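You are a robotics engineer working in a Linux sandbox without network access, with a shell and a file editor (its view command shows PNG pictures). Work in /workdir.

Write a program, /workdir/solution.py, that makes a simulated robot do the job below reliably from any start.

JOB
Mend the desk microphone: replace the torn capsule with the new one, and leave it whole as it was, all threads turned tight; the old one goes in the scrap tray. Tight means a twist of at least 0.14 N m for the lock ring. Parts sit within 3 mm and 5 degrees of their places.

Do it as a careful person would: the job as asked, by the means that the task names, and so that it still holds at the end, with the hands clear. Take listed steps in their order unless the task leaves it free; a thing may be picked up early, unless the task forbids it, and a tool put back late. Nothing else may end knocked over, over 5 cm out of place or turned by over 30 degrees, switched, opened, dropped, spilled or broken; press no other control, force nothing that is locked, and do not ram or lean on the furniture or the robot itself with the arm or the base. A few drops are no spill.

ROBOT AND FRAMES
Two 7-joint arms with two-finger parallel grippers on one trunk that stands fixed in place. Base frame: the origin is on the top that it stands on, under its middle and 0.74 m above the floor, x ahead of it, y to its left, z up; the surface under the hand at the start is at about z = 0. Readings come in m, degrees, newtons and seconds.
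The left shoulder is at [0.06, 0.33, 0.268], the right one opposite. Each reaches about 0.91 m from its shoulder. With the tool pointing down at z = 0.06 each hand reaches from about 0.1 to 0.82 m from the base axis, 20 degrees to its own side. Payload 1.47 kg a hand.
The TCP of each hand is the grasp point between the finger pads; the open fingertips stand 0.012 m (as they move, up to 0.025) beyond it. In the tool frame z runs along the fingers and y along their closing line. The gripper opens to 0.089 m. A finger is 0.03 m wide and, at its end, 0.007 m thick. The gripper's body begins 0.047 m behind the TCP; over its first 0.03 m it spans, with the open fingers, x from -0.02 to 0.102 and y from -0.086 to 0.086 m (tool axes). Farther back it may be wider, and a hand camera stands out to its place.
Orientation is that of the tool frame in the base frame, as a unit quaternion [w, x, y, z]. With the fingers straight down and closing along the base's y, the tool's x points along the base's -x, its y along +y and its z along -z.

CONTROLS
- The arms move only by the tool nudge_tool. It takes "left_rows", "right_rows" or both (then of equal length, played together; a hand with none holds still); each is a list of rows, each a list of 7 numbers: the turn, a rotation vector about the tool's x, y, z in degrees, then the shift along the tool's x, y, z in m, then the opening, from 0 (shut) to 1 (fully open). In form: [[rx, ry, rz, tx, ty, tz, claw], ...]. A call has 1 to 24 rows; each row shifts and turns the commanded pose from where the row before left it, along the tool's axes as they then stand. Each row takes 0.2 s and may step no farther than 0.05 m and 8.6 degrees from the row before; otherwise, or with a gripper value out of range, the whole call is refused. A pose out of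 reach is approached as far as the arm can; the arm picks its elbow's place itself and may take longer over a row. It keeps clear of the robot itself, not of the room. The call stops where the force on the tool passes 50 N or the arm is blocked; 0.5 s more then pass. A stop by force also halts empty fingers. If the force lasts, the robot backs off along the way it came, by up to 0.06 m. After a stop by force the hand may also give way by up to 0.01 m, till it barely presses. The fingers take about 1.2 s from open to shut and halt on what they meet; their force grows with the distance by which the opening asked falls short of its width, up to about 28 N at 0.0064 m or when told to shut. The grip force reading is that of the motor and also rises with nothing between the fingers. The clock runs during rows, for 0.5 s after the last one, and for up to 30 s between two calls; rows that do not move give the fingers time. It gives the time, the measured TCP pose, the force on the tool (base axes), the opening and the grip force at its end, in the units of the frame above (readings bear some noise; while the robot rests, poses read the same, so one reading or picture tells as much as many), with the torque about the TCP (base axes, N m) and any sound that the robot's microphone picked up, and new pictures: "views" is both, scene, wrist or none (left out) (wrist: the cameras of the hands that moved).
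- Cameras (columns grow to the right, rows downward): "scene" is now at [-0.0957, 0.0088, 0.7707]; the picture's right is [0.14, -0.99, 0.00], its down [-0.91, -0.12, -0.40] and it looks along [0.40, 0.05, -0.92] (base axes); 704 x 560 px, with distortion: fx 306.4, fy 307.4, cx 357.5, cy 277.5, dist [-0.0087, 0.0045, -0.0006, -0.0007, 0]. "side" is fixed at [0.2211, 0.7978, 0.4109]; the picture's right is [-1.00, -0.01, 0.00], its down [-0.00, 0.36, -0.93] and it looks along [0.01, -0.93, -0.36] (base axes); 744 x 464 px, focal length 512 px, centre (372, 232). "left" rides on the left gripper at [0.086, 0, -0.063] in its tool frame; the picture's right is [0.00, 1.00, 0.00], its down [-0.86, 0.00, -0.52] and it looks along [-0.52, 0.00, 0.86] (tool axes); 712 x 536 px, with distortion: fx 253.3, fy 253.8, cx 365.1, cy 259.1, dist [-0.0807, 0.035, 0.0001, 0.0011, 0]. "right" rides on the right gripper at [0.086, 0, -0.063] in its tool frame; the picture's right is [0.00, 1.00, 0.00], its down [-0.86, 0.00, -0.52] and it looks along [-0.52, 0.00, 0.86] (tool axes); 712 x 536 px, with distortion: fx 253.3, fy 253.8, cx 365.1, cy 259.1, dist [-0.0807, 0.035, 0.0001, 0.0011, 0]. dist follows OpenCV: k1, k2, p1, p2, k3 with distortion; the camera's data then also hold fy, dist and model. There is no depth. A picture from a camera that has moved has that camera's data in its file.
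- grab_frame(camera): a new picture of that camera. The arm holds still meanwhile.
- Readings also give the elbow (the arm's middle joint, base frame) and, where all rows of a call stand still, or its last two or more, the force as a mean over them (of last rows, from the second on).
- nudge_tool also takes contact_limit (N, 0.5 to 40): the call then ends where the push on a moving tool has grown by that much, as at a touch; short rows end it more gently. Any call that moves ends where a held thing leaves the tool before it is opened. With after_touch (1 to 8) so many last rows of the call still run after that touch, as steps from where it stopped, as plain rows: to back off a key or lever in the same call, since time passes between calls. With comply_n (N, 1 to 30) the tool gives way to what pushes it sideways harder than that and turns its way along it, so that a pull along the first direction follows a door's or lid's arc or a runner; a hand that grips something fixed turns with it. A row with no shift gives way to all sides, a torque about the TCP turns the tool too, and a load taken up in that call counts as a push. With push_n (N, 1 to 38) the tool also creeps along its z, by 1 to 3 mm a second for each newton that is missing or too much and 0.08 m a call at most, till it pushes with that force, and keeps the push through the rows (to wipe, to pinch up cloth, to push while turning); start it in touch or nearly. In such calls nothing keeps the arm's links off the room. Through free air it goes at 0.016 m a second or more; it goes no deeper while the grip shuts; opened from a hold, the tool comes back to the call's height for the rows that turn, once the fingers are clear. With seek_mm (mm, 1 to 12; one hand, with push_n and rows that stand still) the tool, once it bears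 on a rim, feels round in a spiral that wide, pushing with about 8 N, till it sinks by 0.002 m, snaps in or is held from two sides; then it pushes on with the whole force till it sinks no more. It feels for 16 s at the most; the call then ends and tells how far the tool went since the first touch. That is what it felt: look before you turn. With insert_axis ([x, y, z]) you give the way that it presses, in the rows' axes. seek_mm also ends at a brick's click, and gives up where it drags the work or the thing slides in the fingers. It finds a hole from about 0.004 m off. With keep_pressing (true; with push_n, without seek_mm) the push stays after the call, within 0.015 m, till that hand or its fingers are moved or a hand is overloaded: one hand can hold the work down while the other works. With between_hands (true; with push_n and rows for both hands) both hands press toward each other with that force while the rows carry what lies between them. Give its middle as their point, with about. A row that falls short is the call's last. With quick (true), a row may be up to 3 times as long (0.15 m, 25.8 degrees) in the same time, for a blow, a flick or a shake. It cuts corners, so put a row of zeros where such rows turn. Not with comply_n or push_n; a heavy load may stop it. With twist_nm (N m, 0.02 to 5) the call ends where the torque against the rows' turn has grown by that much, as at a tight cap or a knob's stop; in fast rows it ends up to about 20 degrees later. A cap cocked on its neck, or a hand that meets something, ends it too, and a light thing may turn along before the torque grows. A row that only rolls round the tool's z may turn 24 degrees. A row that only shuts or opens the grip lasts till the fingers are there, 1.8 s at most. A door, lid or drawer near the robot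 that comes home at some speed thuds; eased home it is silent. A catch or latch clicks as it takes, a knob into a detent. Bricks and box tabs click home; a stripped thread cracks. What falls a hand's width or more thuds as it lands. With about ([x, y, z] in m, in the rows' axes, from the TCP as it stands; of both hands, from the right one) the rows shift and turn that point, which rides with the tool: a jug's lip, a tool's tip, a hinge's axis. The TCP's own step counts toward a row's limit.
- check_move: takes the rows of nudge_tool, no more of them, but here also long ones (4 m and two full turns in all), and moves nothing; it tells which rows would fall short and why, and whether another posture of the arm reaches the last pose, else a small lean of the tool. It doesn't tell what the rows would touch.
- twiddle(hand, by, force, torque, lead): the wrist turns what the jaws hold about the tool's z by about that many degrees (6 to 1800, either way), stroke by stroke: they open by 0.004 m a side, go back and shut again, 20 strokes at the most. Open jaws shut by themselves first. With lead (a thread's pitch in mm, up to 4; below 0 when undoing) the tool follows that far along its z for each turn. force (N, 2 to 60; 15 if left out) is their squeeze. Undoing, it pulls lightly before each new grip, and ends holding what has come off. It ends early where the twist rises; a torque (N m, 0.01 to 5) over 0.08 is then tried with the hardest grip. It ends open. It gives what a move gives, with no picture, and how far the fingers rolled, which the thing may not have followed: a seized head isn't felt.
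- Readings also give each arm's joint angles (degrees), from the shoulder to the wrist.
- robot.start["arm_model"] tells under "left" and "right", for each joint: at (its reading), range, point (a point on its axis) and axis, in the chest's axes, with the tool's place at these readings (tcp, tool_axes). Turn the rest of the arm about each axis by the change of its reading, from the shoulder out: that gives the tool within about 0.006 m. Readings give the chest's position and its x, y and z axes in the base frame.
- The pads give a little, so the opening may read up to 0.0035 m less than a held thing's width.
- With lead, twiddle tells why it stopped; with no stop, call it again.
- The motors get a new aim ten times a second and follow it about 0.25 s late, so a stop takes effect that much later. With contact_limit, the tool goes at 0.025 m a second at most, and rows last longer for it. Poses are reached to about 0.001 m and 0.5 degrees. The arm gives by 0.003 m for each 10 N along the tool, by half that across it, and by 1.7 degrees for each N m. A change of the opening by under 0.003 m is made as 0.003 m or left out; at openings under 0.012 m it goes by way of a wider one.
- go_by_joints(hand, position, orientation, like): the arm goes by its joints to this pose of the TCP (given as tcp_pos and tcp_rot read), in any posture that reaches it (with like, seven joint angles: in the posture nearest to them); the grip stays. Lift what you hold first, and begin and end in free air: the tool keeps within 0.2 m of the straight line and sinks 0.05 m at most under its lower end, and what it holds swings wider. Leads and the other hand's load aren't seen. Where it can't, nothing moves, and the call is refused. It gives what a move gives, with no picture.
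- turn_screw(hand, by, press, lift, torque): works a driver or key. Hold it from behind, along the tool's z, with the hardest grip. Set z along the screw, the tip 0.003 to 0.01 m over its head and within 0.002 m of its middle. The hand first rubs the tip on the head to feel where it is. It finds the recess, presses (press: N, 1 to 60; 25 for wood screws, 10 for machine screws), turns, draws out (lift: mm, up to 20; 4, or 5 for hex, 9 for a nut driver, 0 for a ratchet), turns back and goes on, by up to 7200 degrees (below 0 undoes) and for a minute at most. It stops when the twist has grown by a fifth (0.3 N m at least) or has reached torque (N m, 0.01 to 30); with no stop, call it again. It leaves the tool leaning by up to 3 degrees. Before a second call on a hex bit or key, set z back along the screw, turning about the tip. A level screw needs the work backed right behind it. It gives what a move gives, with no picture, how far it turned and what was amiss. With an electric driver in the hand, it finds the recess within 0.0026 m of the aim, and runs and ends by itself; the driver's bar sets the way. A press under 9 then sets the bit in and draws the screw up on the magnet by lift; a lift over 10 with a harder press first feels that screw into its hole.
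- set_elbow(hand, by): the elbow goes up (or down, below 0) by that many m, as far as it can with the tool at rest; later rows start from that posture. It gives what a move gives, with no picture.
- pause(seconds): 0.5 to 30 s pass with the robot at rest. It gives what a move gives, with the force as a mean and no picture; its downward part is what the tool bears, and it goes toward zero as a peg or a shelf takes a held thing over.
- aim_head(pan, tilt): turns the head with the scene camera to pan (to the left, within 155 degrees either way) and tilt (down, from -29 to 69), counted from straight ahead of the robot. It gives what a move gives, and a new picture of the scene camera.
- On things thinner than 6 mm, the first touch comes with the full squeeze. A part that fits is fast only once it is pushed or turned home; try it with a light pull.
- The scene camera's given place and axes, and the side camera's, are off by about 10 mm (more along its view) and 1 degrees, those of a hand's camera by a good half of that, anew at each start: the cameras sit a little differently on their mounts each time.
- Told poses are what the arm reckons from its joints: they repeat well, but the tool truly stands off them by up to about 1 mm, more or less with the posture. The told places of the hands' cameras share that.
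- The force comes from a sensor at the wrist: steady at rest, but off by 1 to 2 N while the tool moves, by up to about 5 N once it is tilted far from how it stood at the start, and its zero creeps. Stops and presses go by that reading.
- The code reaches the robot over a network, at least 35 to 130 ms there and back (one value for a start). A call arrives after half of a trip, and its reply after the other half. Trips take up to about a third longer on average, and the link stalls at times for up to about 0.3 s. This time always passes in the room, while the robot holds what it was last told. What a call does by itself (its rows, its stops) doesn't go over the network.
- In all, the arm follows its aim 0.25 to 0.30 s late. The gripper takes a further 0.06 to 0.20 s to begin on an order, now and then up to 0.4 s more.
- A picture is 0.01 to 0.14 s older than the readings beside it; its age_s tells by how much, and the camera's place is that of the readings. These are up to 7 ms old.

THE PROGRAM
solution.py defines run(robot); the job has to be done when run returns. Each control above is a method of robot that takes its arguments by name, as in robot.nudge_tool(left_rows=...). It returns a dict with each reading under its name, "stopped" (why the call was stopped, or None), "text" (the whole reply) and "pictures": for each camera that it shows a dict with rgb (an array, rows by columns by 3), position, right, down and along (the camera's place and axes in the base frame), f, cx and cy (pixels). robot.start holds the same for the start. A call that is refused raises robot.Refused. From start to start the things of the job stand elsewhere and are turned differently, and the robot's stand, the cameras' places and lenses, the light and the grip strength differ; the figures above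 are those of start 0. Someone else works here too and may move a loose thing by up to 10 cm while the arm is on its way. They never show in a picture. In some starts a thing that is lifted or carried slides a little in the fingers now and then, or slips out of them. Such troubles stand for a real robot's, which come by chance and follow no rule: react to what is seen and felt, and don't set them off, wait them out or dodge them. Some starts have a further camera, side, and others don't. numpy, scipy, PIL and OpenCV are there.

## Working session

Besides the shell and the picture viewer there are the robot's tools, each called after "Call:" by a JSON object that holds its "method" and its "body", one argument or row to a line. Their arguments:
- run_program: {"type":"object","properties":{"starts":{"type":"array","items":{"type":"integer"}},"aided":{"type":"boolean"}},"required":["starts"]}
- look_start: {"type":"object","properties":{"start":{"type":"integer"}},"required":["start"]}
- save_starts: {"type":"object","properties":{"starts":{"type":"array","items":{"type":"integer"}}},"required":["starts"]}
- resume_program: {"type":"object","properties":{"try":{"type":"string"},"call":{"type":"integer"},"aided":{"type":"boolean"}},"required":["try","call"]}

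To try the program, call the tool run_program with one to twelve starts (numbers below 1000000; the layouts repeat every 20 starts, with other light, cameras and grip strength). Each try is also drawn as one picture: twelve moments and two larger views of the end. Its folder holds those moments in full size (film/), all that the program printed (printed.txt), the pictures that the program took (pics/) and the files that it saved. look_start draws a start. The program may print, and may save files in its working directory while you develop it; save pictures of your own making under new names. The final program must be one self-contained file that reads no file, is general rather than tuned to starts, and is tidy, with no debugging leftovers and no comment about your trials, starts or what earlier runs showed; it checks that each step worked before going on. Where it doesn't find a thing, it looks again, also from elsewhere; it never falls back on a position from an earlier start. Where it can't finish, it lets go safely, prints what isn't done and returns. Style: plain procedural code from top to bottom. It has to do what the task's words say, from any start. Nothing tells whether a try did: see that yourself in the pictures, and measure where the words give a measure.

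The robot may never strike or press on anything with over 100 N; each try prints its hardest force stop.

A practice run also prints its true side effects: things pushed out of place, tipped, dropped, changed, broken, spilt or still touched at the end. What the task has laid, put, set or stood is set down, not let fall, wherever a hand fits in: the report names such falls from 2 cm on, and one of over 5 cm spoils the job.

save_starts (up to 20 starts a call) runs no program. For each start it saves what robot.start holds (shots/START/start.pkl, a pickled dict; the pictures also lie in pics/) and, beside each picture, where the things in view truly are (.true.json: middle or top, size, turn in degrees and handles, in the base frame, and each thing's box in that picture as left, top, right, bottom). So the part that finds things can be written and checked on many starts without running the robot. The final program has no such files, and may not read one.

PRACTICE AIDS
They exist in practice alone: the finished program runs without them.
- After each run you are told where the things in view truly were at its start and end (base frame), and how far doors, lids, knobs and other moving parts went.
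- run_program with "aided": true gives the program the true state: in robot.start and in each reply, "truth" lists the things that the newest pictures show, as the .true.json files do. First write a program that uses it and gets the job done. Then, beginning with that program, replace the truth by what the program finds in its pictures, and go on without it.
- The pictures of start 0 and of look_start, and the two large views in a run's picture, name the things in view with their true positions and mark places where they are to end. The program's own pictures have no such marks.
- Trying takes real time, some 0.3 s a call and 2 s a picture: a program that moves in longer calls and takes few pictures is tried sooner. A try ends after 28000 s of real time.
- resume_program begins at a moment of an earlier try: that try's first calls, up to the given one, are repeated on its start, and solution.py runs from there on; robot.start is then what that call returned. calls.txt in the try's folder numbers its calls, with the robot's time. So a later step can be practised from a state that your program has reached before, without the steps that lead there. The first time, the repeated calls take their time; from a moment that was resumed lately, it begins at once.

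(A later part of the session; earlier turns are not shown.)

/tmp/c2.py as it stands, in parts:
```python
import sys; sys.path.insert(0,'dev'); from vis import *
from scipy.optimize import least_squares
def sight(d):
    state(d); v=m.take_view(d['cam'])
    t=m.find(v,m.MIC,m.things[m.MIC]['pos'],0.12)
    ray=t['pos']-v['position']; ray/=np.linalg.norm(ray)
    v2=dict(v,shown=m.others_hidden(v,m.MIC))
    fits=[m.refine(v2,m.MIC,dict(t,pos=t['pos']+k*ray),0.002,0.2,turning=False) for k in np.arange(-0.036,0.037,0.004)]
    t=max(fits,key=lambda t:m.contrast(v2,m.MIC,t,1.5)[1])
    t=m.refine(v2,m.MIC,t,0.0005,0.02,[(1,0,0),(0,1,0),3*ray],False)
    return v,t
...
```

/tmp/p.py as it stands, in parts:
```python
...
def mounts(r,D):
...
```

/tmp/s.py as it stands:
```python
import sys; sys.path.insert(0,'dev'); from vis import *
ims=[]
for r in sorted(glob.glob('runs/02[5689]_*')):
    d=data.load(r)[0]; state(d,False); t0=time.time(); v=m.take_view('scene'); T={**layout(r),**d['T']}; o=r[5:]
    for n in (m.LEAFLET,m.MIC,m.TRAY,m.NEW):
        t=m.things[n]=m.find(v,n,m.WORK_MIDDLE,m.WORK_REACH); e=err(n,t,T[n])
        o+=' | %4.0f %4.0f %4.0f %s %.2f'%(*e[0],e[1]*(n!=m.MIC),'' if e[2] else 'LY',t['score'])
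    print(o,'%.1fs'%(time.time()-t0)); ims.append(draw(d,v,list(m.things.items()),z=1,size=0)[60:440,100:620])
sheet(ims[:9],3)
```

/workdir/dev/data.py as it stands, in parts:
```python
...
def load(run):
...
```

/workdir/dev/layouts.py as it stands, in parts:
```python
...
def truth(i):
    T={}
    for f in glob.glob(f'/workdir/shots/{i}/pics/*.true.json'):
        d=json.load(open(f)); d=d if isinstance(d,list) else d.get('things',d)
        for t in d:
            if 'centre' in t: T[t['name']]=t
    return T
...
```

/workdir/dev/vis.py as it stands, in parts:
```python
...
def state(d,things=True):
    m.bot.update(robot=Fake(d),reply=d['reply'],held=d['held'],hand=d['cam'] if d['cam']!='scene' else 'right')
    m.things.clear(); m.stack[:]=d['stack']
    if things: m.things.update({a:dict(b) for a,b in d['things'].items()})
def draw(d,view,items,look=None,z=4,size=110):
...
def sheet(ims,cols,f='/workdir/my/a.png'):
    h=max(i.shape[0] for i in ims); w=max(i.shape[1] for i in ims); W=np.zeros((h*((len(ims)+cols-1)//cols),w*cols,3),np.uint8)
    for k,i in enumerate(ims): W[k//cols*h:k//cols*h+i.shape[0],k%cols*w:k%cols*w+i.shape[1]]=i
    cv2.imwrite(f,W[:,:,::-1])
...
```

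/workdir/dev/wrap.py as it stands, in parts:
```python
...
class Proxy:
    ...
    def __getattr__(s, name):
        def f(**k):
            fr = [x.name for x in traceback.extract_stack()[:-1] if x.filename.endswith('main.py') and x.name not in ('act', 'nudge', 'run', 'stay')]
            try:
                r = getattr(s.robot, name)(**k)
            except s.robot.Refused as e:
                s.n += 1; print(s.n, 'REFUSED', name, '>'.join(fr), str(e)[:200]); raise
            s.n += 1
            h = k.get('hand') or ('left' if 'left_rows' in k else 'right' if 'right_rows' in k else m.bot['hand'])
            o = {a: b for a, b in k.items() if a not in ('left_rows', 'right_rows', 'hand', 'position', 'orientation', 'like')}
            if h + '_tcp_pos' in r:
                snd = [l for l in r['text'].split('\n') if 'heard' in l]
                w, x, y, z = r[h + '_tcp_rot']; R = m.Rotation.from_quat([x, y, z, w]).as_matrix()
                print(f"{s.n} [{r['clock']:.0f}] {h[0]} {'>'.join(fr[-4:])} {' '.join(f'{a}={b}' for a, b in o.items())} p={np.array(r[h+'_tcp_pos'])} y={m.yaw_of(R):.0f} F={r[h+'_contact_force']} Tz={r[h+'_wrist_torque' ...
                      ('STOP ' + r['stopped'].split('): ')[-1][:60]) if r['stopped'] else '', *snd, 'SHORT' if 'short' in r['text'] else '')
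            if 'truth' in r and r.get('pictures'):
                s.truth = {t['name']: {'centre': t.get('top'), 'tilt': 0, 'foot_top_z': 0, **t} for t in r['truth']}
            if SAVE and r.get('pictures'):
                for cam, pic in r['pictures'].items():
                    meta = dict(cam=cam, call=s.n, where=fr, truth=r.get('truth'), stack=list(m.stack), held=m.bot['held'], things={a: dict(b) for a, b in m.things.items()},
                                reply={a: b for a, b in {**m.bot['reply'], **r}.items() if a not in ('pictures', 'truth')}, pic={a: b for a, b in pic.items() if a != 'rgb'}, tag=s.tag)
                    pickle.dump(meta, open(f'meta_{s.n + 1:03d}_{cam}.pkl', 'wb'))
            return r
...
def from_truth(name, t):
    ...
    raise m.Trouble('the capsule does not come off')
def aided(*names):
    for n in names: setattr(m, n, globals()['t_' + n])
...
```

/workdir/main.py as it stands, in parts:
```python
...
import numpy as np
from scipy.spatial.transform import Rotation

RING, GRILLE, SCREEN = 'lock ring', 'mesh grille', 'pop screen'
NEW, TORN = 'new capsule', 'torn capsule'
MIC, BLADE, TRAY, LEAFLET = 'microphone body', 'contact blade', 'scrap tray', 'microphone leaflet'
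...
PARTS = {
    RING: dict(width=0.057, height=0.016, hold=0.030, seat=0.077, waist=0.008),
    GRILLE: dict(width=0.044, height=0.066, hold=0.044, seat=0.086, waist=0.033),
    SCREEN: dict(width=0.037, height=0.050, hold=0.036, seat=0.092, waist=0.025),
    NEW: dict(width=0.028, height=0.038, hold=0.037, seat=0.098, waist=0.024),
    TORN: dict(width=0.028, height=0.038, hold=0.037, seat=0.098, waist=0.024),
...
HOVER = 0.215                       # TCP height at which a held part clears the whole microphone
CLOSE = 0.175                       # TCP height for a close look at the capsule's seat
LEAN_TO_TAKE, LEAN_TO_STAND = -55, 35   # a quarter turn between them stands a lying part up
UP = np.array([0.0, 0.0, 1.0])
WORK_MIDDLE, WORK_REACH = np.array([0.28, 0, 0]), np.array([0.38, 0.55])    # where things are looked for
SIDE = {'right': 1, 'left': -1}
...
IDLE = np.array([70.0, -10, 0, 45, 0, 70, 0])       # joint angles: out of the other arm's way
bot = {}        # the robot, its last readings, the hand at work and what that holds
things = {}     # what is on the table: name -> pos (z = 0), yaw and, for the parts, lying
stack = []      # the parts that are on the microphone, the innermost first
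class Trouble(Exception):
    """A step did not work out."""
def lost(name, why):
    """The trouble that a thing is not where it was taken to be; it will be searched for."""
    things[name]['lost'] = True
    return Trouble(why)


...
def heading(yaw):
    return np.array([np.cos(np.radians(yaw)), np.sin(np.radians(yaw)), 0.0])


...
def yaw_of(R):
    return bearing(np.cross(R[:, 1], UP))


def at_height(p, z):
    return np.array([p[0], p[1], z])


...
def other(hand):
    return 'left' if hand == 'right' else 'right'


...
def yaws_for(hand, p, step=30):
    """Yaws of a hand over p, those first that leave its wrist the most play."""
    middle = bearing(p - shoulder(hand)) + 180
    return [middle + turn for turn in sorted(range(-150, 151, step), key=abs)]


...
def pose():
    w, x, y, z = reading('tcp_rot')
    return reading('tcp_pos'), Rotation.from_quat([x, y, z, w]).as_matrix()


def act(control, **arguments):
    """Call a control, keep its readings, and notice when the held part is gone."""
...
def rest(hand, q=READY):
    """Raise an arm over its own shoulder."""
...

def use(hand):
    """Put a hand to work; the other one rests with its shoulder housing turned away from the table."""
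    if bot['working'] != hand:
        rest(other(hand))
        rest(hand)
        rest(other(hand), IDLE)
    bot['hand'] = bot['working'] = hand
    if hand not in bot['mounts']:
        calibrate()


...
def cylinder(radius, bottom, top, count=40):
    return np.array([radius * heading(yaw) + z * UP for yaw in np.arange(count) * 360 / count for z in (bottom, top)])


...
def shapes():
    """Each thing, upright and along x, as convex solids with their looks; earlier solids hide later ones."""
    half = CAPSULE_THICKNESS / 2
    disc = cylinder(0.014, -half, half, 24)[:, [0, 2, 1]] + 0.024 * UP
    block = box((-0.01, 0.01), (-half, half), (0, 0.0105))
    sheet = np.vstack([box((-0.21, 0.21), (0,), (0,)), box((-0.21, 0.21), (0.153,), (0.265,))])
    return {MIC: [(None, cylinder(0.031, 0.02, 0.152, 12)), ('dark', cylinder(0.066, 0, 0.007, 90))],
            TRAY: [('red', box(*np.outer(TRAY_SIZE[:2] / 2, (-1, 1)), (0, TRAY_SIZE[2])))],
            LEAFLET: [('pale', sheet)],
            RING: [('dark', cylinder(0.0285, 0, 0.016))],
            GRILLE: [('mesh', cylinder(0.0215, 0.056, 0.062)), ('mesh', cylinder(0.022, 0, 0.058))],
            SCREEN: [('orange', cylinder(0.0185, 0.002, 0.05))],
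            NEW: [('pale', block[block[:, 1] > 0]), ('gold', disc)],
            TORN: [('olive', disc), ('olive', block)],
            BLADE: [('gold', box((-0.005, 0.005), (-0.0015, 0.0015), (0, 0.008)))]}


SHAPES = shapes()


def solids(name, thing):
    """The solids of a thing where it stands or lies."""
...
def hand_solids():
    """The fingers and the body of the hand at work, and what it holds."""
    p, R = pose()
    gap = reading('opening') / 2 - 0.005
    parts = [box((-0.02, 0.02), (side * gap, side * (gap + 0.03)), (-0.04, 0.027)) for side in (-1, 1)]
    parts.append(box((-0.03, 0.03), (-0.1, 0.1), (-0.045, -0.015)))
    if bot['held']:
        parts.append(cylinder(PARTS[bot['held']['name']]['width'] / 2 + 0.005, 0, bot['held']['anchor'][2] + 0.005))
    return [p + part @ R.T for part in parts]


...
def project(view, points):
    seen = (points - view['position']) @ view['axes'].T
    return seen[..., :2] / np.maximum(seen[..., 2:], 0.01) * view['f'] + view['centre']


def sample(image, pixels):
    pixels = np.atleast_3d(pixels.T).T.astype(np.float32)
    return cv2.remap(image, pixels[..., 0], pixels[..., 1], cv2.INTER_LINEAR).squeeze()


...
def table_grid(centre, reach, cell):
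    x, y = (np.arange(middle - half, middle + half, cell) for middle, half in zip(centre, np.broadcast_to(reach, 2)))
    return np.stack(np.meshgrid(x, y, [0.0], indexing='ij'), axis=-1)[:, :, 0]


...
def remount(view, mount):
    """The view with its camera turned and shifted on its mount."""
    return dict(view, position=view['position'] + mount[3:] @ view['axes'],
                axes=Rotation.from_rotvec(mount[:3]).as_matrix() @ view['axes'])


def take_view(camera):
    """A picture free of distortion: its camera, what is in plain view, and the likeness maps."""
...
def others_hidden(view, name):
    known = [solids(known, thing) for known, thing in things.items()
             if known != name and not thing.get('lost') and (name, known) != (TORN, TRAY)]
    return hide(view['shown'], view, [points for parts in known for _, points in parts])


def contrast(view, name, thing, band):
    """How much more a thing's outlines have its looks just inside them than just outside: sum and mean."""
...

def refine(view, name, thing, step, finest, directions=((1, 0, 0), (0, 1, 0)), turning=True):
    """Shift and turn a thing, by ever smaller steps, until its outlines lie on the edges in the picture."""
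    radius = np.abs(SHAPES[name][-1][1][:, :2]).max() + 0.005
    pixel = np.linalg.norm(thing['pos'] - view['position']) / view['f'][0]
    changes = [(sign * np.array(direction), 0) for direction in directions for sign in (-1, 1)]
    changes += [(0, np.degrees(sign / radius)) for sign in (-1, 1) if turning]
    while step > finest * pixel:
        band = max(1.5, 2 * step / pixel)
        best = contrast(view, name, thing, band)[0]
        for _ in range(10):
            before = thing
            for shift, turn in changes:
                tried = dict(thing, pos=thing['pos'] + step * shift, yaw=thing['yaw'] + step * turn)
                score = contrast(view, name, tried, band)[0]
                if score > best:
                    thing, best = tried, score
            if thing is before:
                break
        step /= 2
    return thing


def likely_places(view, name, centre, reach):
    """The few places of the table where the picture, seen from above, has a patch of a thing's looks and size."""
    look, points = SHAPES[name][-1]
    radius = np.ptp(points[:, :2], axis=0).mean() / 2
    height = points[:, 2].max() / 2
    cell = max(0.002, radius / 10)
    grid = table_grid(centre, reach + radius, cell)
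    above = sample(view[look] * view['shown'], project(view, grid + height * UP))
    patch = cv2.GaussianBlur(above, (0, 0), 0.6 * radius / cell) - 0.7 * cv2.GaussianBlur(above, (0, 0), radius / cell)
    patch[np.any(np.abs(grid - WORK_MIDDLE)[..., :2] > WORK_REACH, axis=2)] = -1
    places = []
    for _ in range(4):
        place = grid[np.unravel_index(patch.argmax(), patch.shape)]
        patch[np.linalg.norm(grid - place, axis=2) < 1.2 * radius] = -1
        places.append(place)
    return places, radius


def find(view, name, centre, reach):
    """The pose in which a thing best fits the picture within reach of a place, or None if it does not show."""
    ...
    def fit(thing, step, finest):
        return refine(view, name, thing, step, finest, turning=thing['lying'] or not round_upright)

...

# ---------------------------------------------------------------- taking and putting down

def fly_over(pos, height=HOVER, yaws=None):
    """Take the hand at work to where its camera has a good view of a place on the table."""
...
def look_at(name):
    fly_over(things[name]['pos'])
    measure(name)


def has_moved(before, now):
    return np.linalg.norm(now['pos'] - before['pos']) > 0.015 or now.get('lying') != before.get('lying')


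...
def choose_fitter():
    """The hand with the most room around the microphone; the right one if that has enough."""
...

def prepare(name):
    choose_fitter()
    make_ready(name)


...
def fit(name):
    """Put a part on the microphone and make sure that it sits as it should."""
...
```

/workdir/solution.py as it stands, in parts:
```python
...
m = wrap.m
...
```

```bash
cd /workdir && sed -i "s/('dark', cylinder(0.066, 0, 0.007, 90))/('dark', cylinder(0.0657, 0, 0.009, 90))/" main.py && rm /tmp/mount_*.pkl && cat > /tmp/g.py <<'E'
import sys; sys.path.insert(0,'dev'); sys.path.insert(0,'/tmp'); from vis import *; from p import mounts
n=sys.argv[1]; look=sys.argv[2]; ims=[]; ims2=[]
for r in sorted(glob.glob('runs/02[56]_*')+glob.glob('runs/0[3-9]*')):
    D=data.load(r); off=mounts(r,D)
    for k,d in enumerate(D):
        T=d['T'].get(n)
        if not T or T['foot_top_z'][0]>.01 or d['cam'] not in off or (d['held'] and d['held']['name']==n): continue
        state(d); g=wrap.from_truth(n,T); m.things[n]=g
        v=m.take_view(d['cam']); u=m.project(v,g['pos']+[0,0,.02])
        if np.linalg.norm((g['pos']-m.pose()[0])[:2])>float(sys.argv[3]) or m.sample(m.others_hidden(v,n),u[None])<.9: continue
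        t=m.find(v,n,g['pos'],0.12); e=err(n,t,T)
        print(r[5:],k,'z %.2f d %.2f'%(m.pose()[0][2],np.linalg.norm((g['pos']-m.pose()[0])[:2])),'lying' if t['lying'] else 'up   ','along %5.1f across %5.1f'%tuple(-np.array([1,-1])*(m.pose()[1].T@np.r_[e[0]-off[d['cam']],0])[:2]),'' if e[2] else 'LY','%.2f'%t['score'])
        for lk in (None,look): ims.append(cv2.resize(draw(d,v,[(n,t)],z=2,size=150,look=lk),(230,230),interpolation=cv2.INTER_AREA))
sheet(ims[:48],8)
E
python3 /tmp/g.py 'mesh grille' mesh 0.17
```

```text
025_start0 15 z 0.10 d 0.11 lying along   2.5 across   7.0 LY 0.12
025_start0 17 z 0.12 d 0.13 up    along   9.2 across  -9.1  0.18
025_start0 19 z 0.13 d 0.00 up    along  -2.2 across   2.0  0.16
026_start10 13 z 0.21 d 0.15 lying along  14.1 across  -6.3 LY 0.10
026_start10 17 z 0.10 d 0.11 lying along -27.5 across  30.3 LY 0.12
026_start10 22 z 0.13 d 0.00 lying along   2.1 across   0.4 LY 0.15
026_start7 18 z 0.21 d 0.16 lying along  10.1 across   2.1 LY 0.15
026_start7 22 z 0.10 d 0.10 up    along   0.3 across   0.7  0.19
026_start7 27 z 0.13 d 0.00 up    along  -1.1 across  -0.3  0.18
026_start8 12 z 0.21 d 0.13 lying along -15.2 across  17.2 LY 0.14
026_start8 13 z 0.21 d 0.13 up    along  -2.5 across  -1.3  0.13
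026_start8 14 z 0.18 d 0.13 up    along  -0.9 across  -1.3  0.11
026_start8 15 z 0.30 d 0.13 lying along  -0.8 across   1.9 LY 0.25
026_start8 17 z 0.22 d 0.13 up    along   0.1 across   0.9  0.18
026_start8 18 z 0.30 d 0.13 up    along   0.4 across   1.0  0.21
026_start8 19 z 0.30 d 0.13 up    along  -1.1 across  -4.2  0.23
026_start8 20 z 0.22 d 0.13 up    along  -1.2 across  -4.0  0.18
026_start8 25 z 0.22 d 0.13 up    along  -1.0 across  -2.1  0.13
026_start8 26 z 0.17 d 0.13 up    along  -1.3 across  -1.0  0.11
026_start8 28 z 0.21 d 0.13 up    along  -4.6 across   9.9  0.14
026_start8 29 z 0.13 d 0.00 up    along  -1.5 across  -1.3  0.20
```

View /workdir/my/a.png

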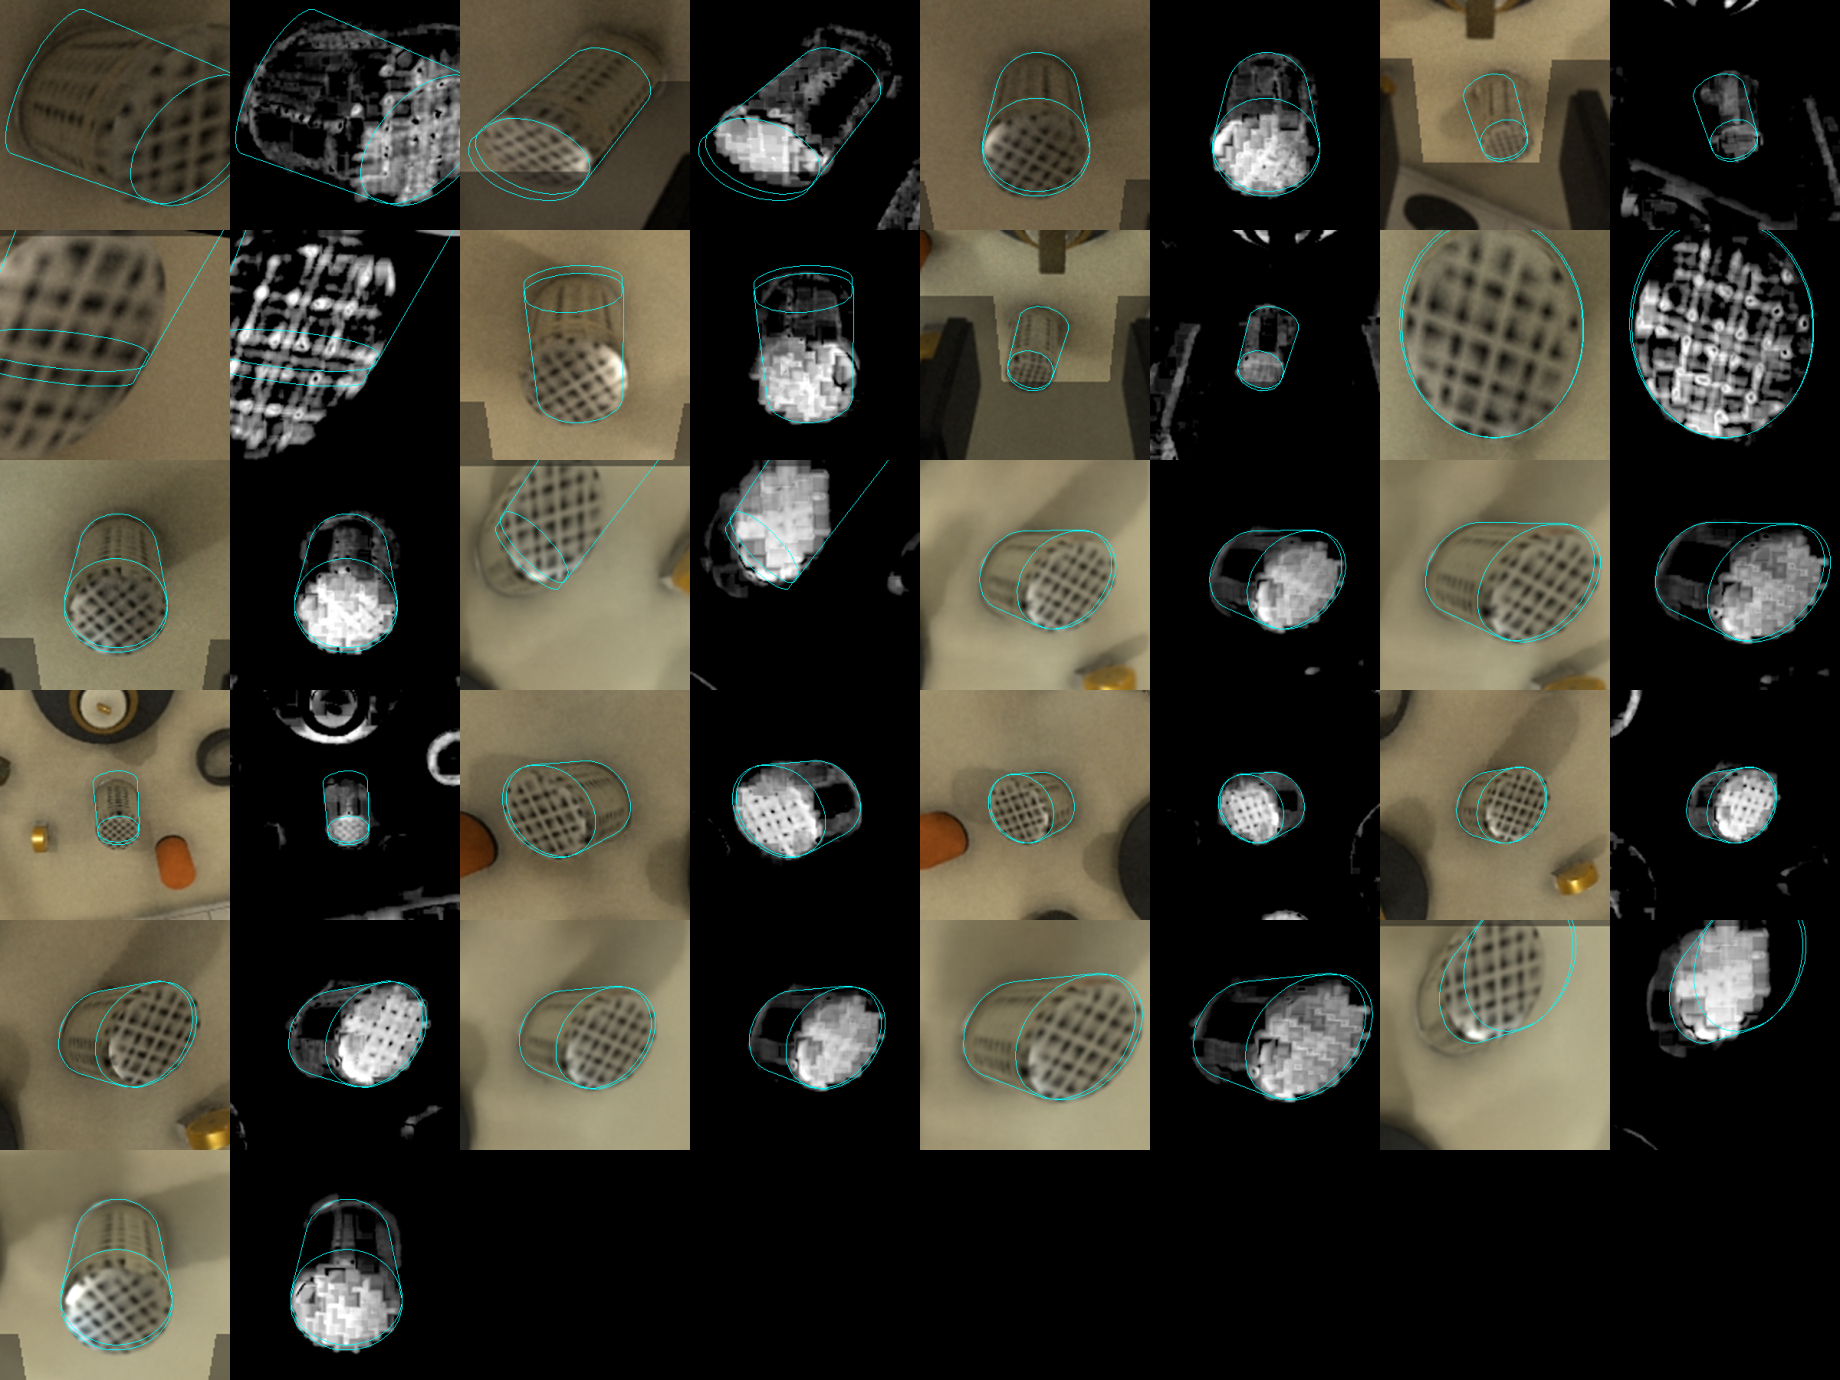

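```bash
cd /workdir && python3 - <<'E'
s=open('main.py').read()
def rep(a,b):
    global s
    assert s.count(a)==1,(a,s.count(a)); s=s.replace(a,b)
i=s.index('def likely_places'); j=s.index('# ---------------------------------------------------------------- taking and putting down')
s=s[:i]+'''def is_round(name, thing):
    return name in (MIC, RING, GRILLE, SCREEN) and not thing['lying']


def first_guesses(view, name, lying, centre, reach):
    """Poses at the few places where the picture, seen from above, has a patch like a thing's top; and its size."""
    plain = dict(pos=np.zeros(3), yaw=0, lying=lying)
    look, points = max((solid for solid in solids(name, plain) if solid[0]), key=lambda solid: solid[1][:, 2].max())
    middle, radius = points.mean(axis=0), np.ptp(points[:, :2], axis=0).mean() / 2
    cell = max(0.002, radius / 10)
    grid = table_grid(centre, reach + radius, cell)
    above = sample(view[look] * view['shown'], project(view, grid + middle[2] * UP))
    patch = cv2.GaussianBlur(above, (0, 0), 0.6 * radius / cell) - 0.7 * cv2.GaussianBlur(above, (0, 0), radius / cell)
    patch[np.any(np.abs(grid - WORK_MIDDLE)[..., :2] > WORK_REACH, axis=2)] = -1
    guesses = []
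    for _ in range(4):
        place = grid[np.unravel_index(patch.argmax(), patch.shape)]
        patch[np.linalg.norm(grid - place, axis=2) < 1.2 * radius] = -1
        guesses += [dict(pos=place - middle[0] * heading(yaw) - middle[1] * heading(yaw + 90), yaw=yaw, lying=lying)
                    for yaw in range(0, 360, 360 if is_round(name, plain) else 30)]
    return guesses, radius


def best_fit(view, name, lying, centre, reach):
    """The pose, standing or lying, in which a thing fits the picture best, and its contrast there."""
    guesses, radius = first_guesses(view, name, lying, centre, reach)
    pixel = np.linalg.norm(guesses[0]['pos'] - view['position']) / view['f'][0]

    def score(thing, band=max(2.0, 0.1 * radius / pixel)):
        return contrast(view, name, thing, band)

    guesses.sort(key=lambda guess: -score(guess, 0.5 * radius / pixel)[0])
    best = max((refine(view, name, guess, 0.25 * radius, 0.4) for guess in guesses[:8]), key=score)
    best = refine(view, name, best, 0.5 * pixel, 0.05)
    return best, score(best)


def find(view, name, centre=WORK_MIDDLE, reach=WORK_REACH):
    """Where a thing is within reach of a place, or None if the picture does not show it clearly."""
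    view = dict(view, shown=others_hidden(view, name))
    fits = [best_fit(view, name, lying, centre, reach) for lying in (False, True)[:1 + (name in PARTS)]]
    thing, (_, clearness) = max(fits, key=lambda fit: fit[1][0] * fit[1][1] * np.sign(fit[1][0]))
    return dict(thing, score=clearness) if clearness > CLEAR_ENOUGH[name] else None


def measure(name):
    """Find a thing anew with the hand camera. Of yaws that look alike it keeps the nearest to its last."""
    before = things[name]
    thing = find(take_view(bot['hand']), name, before['pos'], 0.12)
    if thing is None:
        raise lost(name, 'the %s is not to be seen' % name)
    if is_round(name, thing):
        thing['yaw'] = before['yaw']
    elif not thing['lying']:
        thing['yaw'] += 180 * round((before['yaw'] - thing['yaw']) / 180)
    things[name] = thing


def measure_blade():
    """Find how the contact blade is turned; by the capsule that sits on it, if there is one."""
    name = stack[0] if stack else BLADE
    view = take_view(bot['hand'])
    seat = at_height(things[MIC]['pos'], PARTS[NEW]['seat'])
    fits = [refine(view, name, dict(pos=seat, yaw=yaw, lying=False), 0.001, 0.05) for yaw in range(0, 180, 15)]
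    things[MIC]['yaw'] = max(fits, key=lambda fit: contrast(view, name, fit, 1.5))['yaw']


def sight_base():
    """A view of the microphone's base, and where that is in the camera's axes; its size tells how far."""
    view = take_view(bot['hand'])
    base = find(view, MIC, things[MIC]['pos'], 0.12)
    if base is None:
        raise lost(MIC, 'the microphone is not to be seen')
    ray = (base['pos'] - view['position']) / np.linalg.norm(base['pos'] - view['position'])
    fits = [refine(view, MIC, dict(base, pos=base['pos'] + farther * ray), 0.002, 0.2)
            for farther in np.arange(-0.04, 0.041, 0.004)]
    base = max(fits, key=lambda fit: contrast(view, MIC, fit, 1.5)[1])
    base = refine(view, MIC, base, 0.0005, 0.02, [(1, 0, 0), (0, 1, 0), 3 * ray])
    return view, view['axes'] @ (base['pos'] - view['position'])


def misfit(unknown, sightings):
    """How far a mount and a place of the microphone are from explaining the sightings, in likely errors."""
    errors = [unknown[:6] / [0.01, 0.01, 0.01, 0.004, 0.004, 0.01]]
    for view, seen in sightings:
        view = remount(view, unknown[:6])
        due = view['axes'] @ (at_height(unknown[6:], 0) - view['position'])
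        errors.append(np.r_[(seen[:2] * due[2] / seen[2] - due[:2]) / 0.0004, (seen[2] - due[2]) / 0.003])
    return np.concatenate(errors)


def calibrate():
    """Find how the hand camera sits on its mount, by looking at the microphone from three sides and two heights."""
    hand, sightings = bot['hand'], []
    middle = yaws_for(hand, things[MIC]['pos'])[0]
    for turn, height in ((-120, HIGH), (-120, HOVER), (0, HOVER), (0, HIGH), (120, HIGH), (120, HOVER)):
        fly_over(things[MIC]['pos'], height, [middle + turn + more for more in (0, -25, 25, -50, 50)])
        view, seen = sight_base()
        shift = at_height(view['position'] + seen @ view['axes'] - things[MIC]['pos'], 0)
        head_error = not bot['mounts'] and not sightings and np.linalg.norm(shift) < 0.05
        if not sightings:
            for thing in things.values() if head_error else [things[MIC]]:
                thing['pos'] = thing['pos'] + shift
        sightings.append((view, seen))
    solved = least_squares(misfit, np.r_[np.zeros(6), things[MIC]['pos'][:2]], x_scale=0.01, args=(sightings,))
    if np.abs(solved.fun[6:]).max() > 3:
        raise Trouble('the views of the microphone do not agree')
    bot['mounts'][hand] = solved.x[:6]
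    things[MIC]['pos'] = at_height(solved.x[6:], 0)


def views_from_the_head():
    for hand in (other(bot['hand']), bot['hand']):
        rest(hand)
    bot['working'] = None
    for pan in (0, 35, -35):
        act('aim_head', pan=pan, tilt=66)
        yield take_view('scene')


def views_from_the_hand(place):
    for turn in (0, 120, -120):
        with suppress(Trouble):
            middle = yaws_for(bot['hand'], place)[0]
            fly_over(place, HIGH, [middle + turn + more for more in (0, -25, 25)])
            yield take_view(bot['hand'])


def views_of_the_table(near):
    """Ever more views of the table: round a place, from the head, and from both hands elsewhere."""
    if near is not None:
        yield from views_from_the_hand(near)
    yield from views_from_the_head()
    for hand in (other(bot['hand']), bot['hand']):
        take_over(hand)
        yield from views_from_the_hand(np.array([0.25, 0.1 * SIDE[hand], 0]))


def survey(_):
    """Find all that is on the table, the large things first."""
    for view in views_of_the_table(None):
        for name in (LEAFLET, MIC, TRAY, NEW):
            thing = things.get(name) or find(view, name)
            if thing:
                things[name] = thing
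        if len(things) == 4:
            break
    for name in (MIC, TRAY, NEW):
        if name not in things:
            raise Trouble('the %s is nowhere to be seen' % name)
    things[MIC]['yaw'] = None


def search(name):
    """Look for a lost thing until a close look bears a find out. A part that is nowhere is on the microphone."""
    before = things[name]
    for view in views_of_the_table(before['pos']):
        thing = find(view, name)
        if thing:
            things[name] = dict(thing, yaw=None) if name == MIC else thing
            try:
                use(nearer_hand(thing['pos']))
                return look_at(name)
            except Trouble:
                things[name] = before
    if name not in PARTS or np.linalg.norm(before['pos'] - things[MIC]['pos']) > 0.03:
        raise Trouble('the %s is nowhere to be seen' % name)
    del things[name]
    stack.append(name)


'''+s[j:]
rep("""def refine(view, name, thing, step, finest, directions=((1, 0, 0), (0, 1, 0)), turning=True):""","""def refine(view, name, thing, step, finest, directions=((1, 0, 0), (0, 1, 0))):""")
rep("for sign in (-1, 1) if turning]","for sign in (-1, 1) if not is_round(name, thing)]")
rep("""    return name in (MIC, RING, GRILLE, SCREEN) and not thing['lying']""","""    return name in (MIC, RING, GRILLE, SCREEN) and not thing.get('lying')""")
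rep("""def use(hand):
    \"\"\"Put a hand to work; the other one rests with its shoulder housing turned away from the table.\"\"\"
    if bot['working'] != hand:
        rest(other(hand))
        rest(hand)
        rest(other(hand), IDLE)
    bot['hand'] = bot['working'] = hand
    if hand not in bot['mounts']:
""","""def take_over(hand):
    \"\"\"Put a hand to work; the other one rests with its shoulder housing turned away from the table.\"\"\"
    if bot['working'] != hand:
        rest(other(hand))
        rest(hand)
        rest(other(hand), IDLE)
    bot['hand'] = bot['working'] = hand


def use(hand):
    take_over(hand)
    if hand not in bot['mounts']:
""")
rep("use(nearer_hand(thing['pos']))","use(bot['hand'])")
rep("from scipy.spatial","from scipy.optimize import least_squares\nfrom scipy.spatial")
rep("CLOSE = 0.175 ","HIGH = 0.3                          # TCP height for a wide look\nCLOSE = 0.175 ")
rep("SHAPES = shapes()\n","SHAPES = shapes()\nCLEAR_ENOUGH = {MIC: 0.18, TRAY: 0.25, LEAFLET: 0.25, RING: 0.15, GRILLE: 0.1, SCREEN: 0.25, NEW: 0.2, TORN: 0.2}\n")
rep("('mesh', cylinder(0.0215, 0.056, 0.062)), ('mesh', cylinder(0.022, 0, 0.058))","('mesh', cylinder(0.0205, 0.061, 0.063)), ('mesh', cylinder(0.022, 0, 0.058))")
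rep("block[block[:, 1] > 0])","block[block[:, 1] > 0] * [1, 0.99, 1])")
open('main.py','w').write(s)
s=open('/tmp/c2.py').read()
s=s.replace(",turning=False","").replace(",3*ray],False",",3*ray]")
open('/tmp/c2.py','w').write(s)
s=open('/tmp/g.py').read()
s=s.replace("t=m.find(v,n,g['pos'],0.12); ","m.CLEAR_ENOUGH[n]=-1; t=m.find(v,n,g['pos'],0.12); ")
open('/tmp/g.py','w').write(s)
E
python3 /tmp/g.py 'mesh grille' mesh 0.17; python3 /tmp/s.py | cut -d'|' -f2,5 ; python3 /tmp/p.py 'new capsule' 100 | sort -k6,7 | cut -c14-90
```

```text
025_start0 15 z 0.10 d 0.11 lying along   2.9 across   7.2 LY 0.11
025_start0 17 z 0.12 d 0.13 up    along   3.6 across  -1.7  0.16
025_start0 19 z 0.13 d 0.00 up    along  -1.8 across   1.0  0.19
026_start10 13 z 0.21 d 0.15 lying along   7.6 across  -2.2 LY 0.10
026_start10 17 z 0.10 d 0.11 lying along -29.4 across  50.1 LY 0.10
026_start10 22 z 0.13 d 0.00 lying along   6.7 across   0.8 LY 0.17
026_start7 18 z 0.21 d 0.16 lying along   5.6 across  -7.8 LY 0.15
026_start7 22 z 0.10 d 0.10 up    along   1.2 across   1.2  0.23
026_start7 27 z 0.13 d 0.00 up    along  -0.4 across  -0.2  0.22
026_start8 12 z 0.21 d 0.13 up    along   0.1 across  -2.3  0.18
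026_start8 13 z 0.21 d 0.13 up    along   0.2 across  -1.9  0.16
026_start8 14 z 0.18 d 0.13 up    along   0.7 across  -3.2  0.13
026_start8 15 z 0.30 d 0.13 up    along  -5.1 across   1.5  0.22
026_start8 17 z 0.22 d 0.13 up    along   0.4 across   1.4  0.21
026_start8 18 z 0.30 d 0.13 up    along   1.3 across   0.6  0.26
026_start8 19 z 0.30 d 0.13 up    along  -1.1 across  -3.5  0.27
026_start8 20 z 0.22 d 0.13 up    along  -0.8 across  -3.7  0.22
026_start8 25 z 0.22 d 0.13 up    along   1.0 across  -2.8  0.17
026_start8 26 z 0.17 d 0.13 up    along   0.5 across  -2.7  0.15
026_start8 28 z 0.21 d 0.13 up    along   0.0 across  -2.2  0.19
026_start8 29 z 0.13 d 0.00 up    along  -1.5 across  -1.6  0.24
   -5   -5   -0  0.60 |   -6   -3    2  0.62 0.5s
    2   22   -1  0.66 |   -0   22    1  0.66 0.5s
  -15   -1    0  0.56 |   -0    8   -2  0.79 0.5s
   39   30   -0  0.53 |   27   18   -0  0.65 0.5s
    1   -4   -1  0.64 |   -3    1    2  0.60 0.5s
   13    4   -1  0.64 |    5   -3   -4  0.68 0.5s
    7    4    1  0.69 |    7    3    0  0.65 0.5s
    7   -7   -1  0.65 |   -1   -7    8  0.72 0.5s
  -13    4    1  0.61 |  -11    1    1  0.72 0.5s
   -6    1   -1  0.68 |  -11    2   -2  0.79 0.5s
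    0    3   -0  0.49 |   -8    7   -1  0.62 0.5s
  -12  -13   -4  0.50 |    1   -9   -3  0.69 0.5s
   37   -2    0  0.67 |   34    0    3  0.60 0.5s
   -2   -2    0  0.61 |   -7  -10   -1  0.63 0.5s
   38    7   -0  0.44 |   31    1    1  0.59 0.5s
  -27    7   -1  0.65 |  -28    7   -0  0.74 0.5s
  -26   23   -1  0.65 |  -20   19   -0  0.71 0.5s
    5    8   -0  0.68 |    5   10   -1  0.68 0.5s
   -7   10   -1  0.85 |  -11   15    0  0.56 0.5s
   -4  -14   -0  0.56 |   -6   -7   -2  0.80 0.5s
   -6   -1   -1  0.66 |   -7   -1    1  0.66 0.5s
    5   18    0  0.56 |    8   15   -2  0.71 0.4s
    0   -9   -1  0.67 |    2   -8   -3  0.67 0.5s
    6  -14    1  0.46 |   -1  -10    1  0.80 0.4s
 new caps z 0.09 lying along   0.2 across  -0.8 yaw   1.4  0.60 0.3s
 new caps z 0.09 lying along   0.4 across   0.3 yaw   1.6  0.44 0.3s
new caps z 0.09 lying along   1.9 across  -0.1 yaw   0.4  0.52 0.3s
new caps z 0.09 lying along   1.5 across  -0.9 yaw   1.1  0.46 0.3s
 new caps z 0.09 lying along   0.2 across  -0.3 yaw  -0.2  0.53 0.3s
0 new caps z 0.09 lying along   0.3 across   0.4 yaw   1.8  0.48 0.3s
 new caps z 0.09 lying along   0.5 across  -0.2 yaw  -0.3  0.47 0.3s
 new caps z 0.09 lying along  -1.5 across   0.1 yaw   0.5  0.47 0.3s
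 new caps z 0.09 lying along   0.5 across   0.0 yaw   1.0  0.50 0.3s
 new caps z 0.09 lying along   1.0 across   0.3 yaw   3.3  0.51 0.3s
 new caps z 0.09 lying along   1.3 across  -0.4 yaw  -1.1  0.46 0.3s
 new caps z 0.09 lying along   1.2 across   0.1 yaw  -0.3  0.50 0.3s
 new caps z 0.10 up    along  -1.5 across  -0.8 yaw  -0.7  0.44 0.3s
7 new caps z 0.10 up    along  -0.4 across  -0.8 yaw  -0.8  0.41 0.3s
 new caps z 0.10 up    along  -0.5 across   0.7 yaw   0.2  0.42 0.3s
 new caps z 0.10 up    along  -1.1 across   1.0 yaw   1.1  0.43 0.3s
 new caps z 0.21 lying along   0.3 across  -0.2 yaw   0.1  0.61 0.3s
 new caps z 0.21 lying along  -1.0 across  -0.4 yaw   2.9  0.58 0.3s
 new caps z 0.21 lying along  -0.3 across  -0.4 yaw   0.2  0.55 0.3s
 new caps z 0.21 lying along  -0.5 across   1.1 yaw   2.6  0.62 0.3s
 new caps z 0.21 lying along   0.1 across   0.1 yaw   1.5  0.61 0.3s
 new caps z 0.21 lying along  -0.2 across   0.3 yaw  -2.1  0.68 0.3s
 new caps z 0.21 lying along  -0.2 across  -0.1 yaw  -0.7  0.61 0.3s
 new caps z 0.21 lying along   0.3 across   0.1 yaw   1.2  0.61 0.3s
 new caps z 0.21 lying along   0.5 across  -0.1 yaw   1.2  0.60 0.3s
 new caps z 0.21 lying along   0.7 across   0.4 yaw   0.0  0.63 0.3s
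 new caps z 0.21 lying along  -1.0 across  -0.1 yaw   2.3  0.64 0.3s
 new caps z 0.21 lying along  -0.3 across  -1.0 yaw  -0.4  0.59 0.3s
 new caps z 0.21 lying along   0.3 across  -0.9 yaw  -2.3  0.59 0.3s
 new caps z 0.21 lying along   0.5 across  -0.5 yaw   2.2  0.49 0.3s
 new caps z 0.21 lying along  -0.5 across  -0.7 yaw  -1.3  0.63 0.3s
 new caps z 0.21 lying along  -0.4 across   1.6 yaw   3.6  0.62 0.3s
 new caps z 0.21 lying along  -0.1 across   0.5 yaw  -0.2  0.58 0.3s
 new caps z 0.21 lying along  -0.0 across  -0.6 yaw  -0.3  0.62 0.3s
 new caps z 0.21 lying along  -1.4 across  -0.5 yaw  -3.5  0.53 0.3s
 new caps z 0.22 lying along   0.3 across  -0.9 yaw  -1.4  0.57 0.3s
 new caps z 0.22 lying along   0.9 across  -0.9 yaw   0.4  0.58 0.3s
 new caps z 0.22 lying along  -0.4 across   1.2 yaw  -2.9  0.56 0.3s
 new caps z 0.22 up    along  -1.1 across  -0.5 yaw  -7.6  0.33 0.3s
 new caps z 0.22 up    along  -1.4 across  -0.3 yaw  -3.5  0.31 0.3s
new caps z 0.22 up    along   0.1 across   0.1 yaw   2.2  0.35 0.3s
```

```bash
cd /workdir && python3 - <<'E'
s=open('main.py').read()
def rep(a,b):
    global s
    assert s.count(a)==1,(a,s.count(a)); s=s.replace(a,b)
rep("""    thing, (_, clearness) = max(fits, key=lambda fit: fit[1][0] * fit[1][1] * np.sign(fit[1][0]))
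    return dict(thing, score=clearness) if clearness > CLEAR_ENOUGH[name] else None
""","""    thing, (_, clearness) = max(fits, key=lambda fit: abs(fit[1][0]) * fit[1][1] * (0.5 if name == GRILLE and fit[0]['lying'] else 1))
    return dict(thing, score=clearness) if clearness > CLEAR_ENOUGH[name] else None
""")
rep("""def prepare(name):
    choose_fitter()
""","""def prepare(name):
    choose_fitter()
""")
rep("""    return np.linalg.norm(now['pos'] - before['pos']) > 0.015 or now.get('lying') != before.get('lying')
""","""    turn = ((now['yaw'] or 0) - (before['yaw'] or 0) + 180) % 360 - 180
    return np.linalg.norm(now['pos'] - before['pos']) > 0.015 or abs(turn) > 20 or now['lying'] != before['lying']
""")
open('main.py','w').write(s)
s=open('dev/wrap.py').read()
rep("def aided(*names):","""def seen(name, t):
    T = m.bot['robot'].truth.get(name)
    if t is None or T is None:
        print('    SEEN' if t else 'UNSEEN', name, t, 'truth', T and (T['centre'], T['tilt'])); return
    g = from_truth(name, T); per = 180 if name in (m.TRAY, m.MIC) or name in m.CAPSULES and not g.get('lying') else 360
    e = 1000 * (t['pos'] - g['pos'])[:2]; dy = 0 if m.is_round(name, t) else (t['yaw'] - g['yaw'] + per / 2) % per - per / 2
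    bad = g.get('lying', False) != t['lying'] or abs(dy) > 12 or np.linalg.norm(e) > (5 if m.bot['hand'] in m.bot['mounts'] and m.bot['working'] else 50)
    print('MISSEEN' if bad else '    SEEN', name, 'err %.1f %.1f yaw %.1f' % (*e, dy), 'lying' * t['lying'], 'score %.2f' % t.get('score', 0), 'truth', T['centre'], 'tilt', T['tilt'])
    if m.bot['held']:
        t = m.bot['robot'].truth.get(m.bot['held']['name']); p, R = m.pose()
        if t: print('    HELD', t['name'], 'centre in tool', (1000 * R.T @ (t['centre'] - p)).round(1), 'tilt', t['tilt'], 'yaw-hand', round(t['yaw'] - m.yaw_of(R)))
def watch():
    find, blade = m.find, m.measure_blade
    def w_find(view, name, *a):
        t = find(view, name, *a); seen(name, t); return t
    def w_blade():
        before = m.things[m.MIC]['yaw']; blade(); T = m.bot['robot'].truth.get(m.MIC)
        if T: print('    SEEN blade err %.1f' % ((m.things[m.MIC]['yaw'] - T['yaw'] + 90) % 180 - 90), 'before', before and round((before - T['yaw'] + 90) % 180 - 90, 1))
    m.find, m.measure_blade = w_find, w_blade
def aided(*names):""")
open('dev/wrap.py','w').write(s)
E
cat > solution.py <<'E'
import sys; sys.path.insert(0,'/workdir/dev'); import wrap
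wrap.watch(); wrap.m.pull_capsule = wrap.pull_capsule; run = wrap.run
E
cat > /tmp/b.py <<'E'
import sys; sys.path.insert(0,'dev'); sys.path.insert(0,'/tmp'); from vis import *; from p import mounts
ims=[]
for r in sorted(glob.glob('runs/026_*')+glob.glob('runs/0[3-9]*')):
    D=data.load(r); off=mounts(r,D)
    for k,d in enumerate(D):
        if d['tag']!='blade' and 'measure_blade' not in d['where']: continue
        state(d); m.things[m.MIC]['pos']=m.at_height(d['T'][m.MIC]['centre'],0)+np.r_[off[d['cam']],0]/1000
        m.measure_blade(); y=m.things[m.MIC]['yaw']; print(r,k,m.stack,'%.1f'%((y-d['T'][m.MIC]['yaw']+90)%180-90))
        n=m.stack[0] if m.stack else m.BLADE; v=m.take_view(d['cam'])
        for lk in (None,'olive' if m.stack else 'gold'): ims.append(draw(d,v,[(n,dict(pos=m.at_height(m.things[m.MIC]['pos'],.098),yaw=y))],z=3,size=100,look=lk))
sheet(ims,6)
E
python3 /tmp/b.py
```

```text
runs/026_start10 14 ['torn capsule'] 0.0
runs/026_start10 19 [] -0.3
runs/026_start7 19 ['torn capsule'] -0.6
runs/026_start7 24 [] 1.7
runs/026_start8 14 ['torn capsule'] -0.2
runs/026_start8 26 [] -1.4
```

View /workdir/my/a.png

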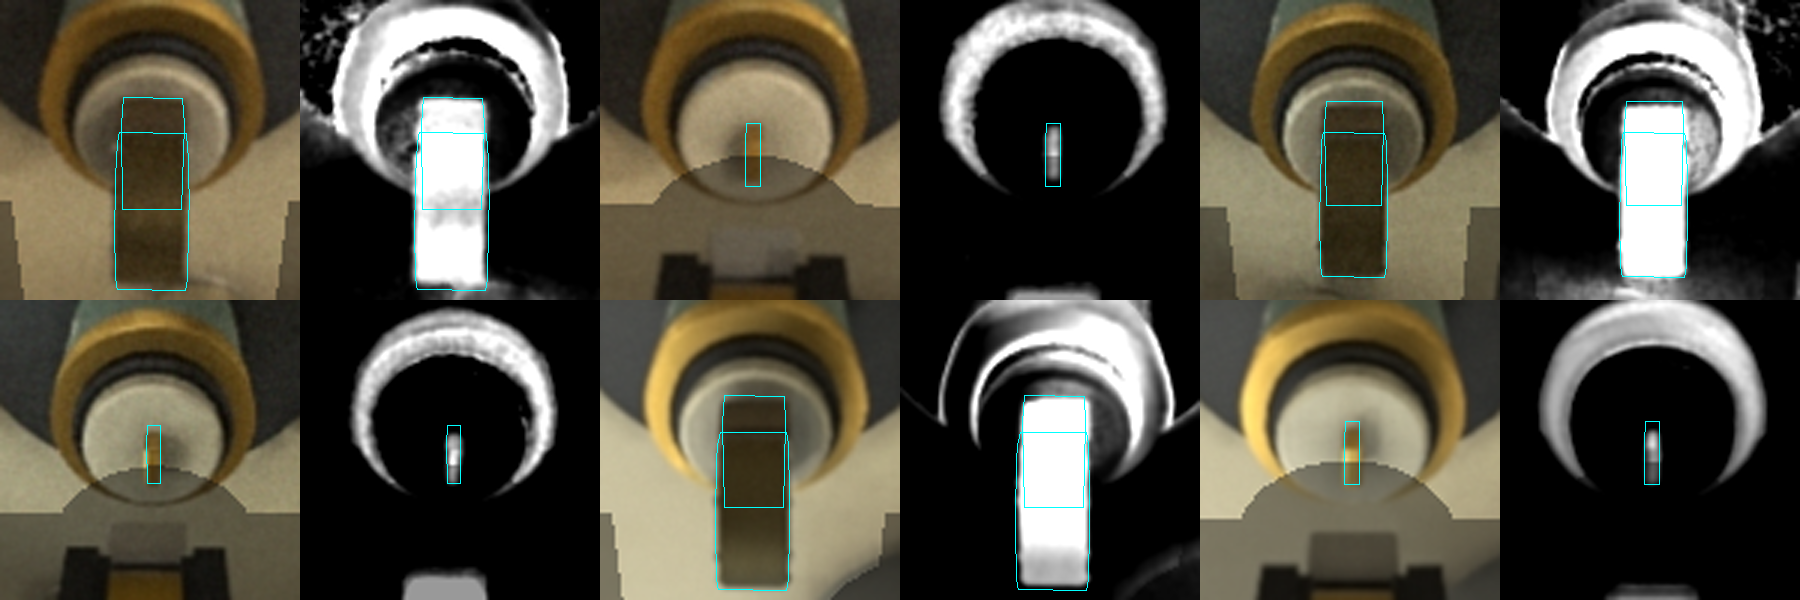

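```bash
cd /workdir && sed -i "s/\['width'\] \/ 2 + 0.005, 0, bot\['held'\]\['anchor'\]\[2\] + 0.005))/['width'] \/ 2, 0, bot['held']['anchor'][2] + 0.002))/" main.py && grep -n "anchor'\]\[2\]" main.py && python3 /tmp/b.py
```

```text
435:        parts.append(cylinder(PARTS[bot['held']['name']]['width'] / 2, 0, bot['held']['anchor'][2] + 0.002))
runs/026_start10 14 ['torn capsule'] 0.0
runs/026_start10 19 [] -0.6
runs/026_start7 19 ['torn capsule'] -0.6
runs/026_start7 24 [] 1.1
runs/026_start8 14 ['torn capsule'] -0.2
runs/026_start8 26 [] -2.5
```

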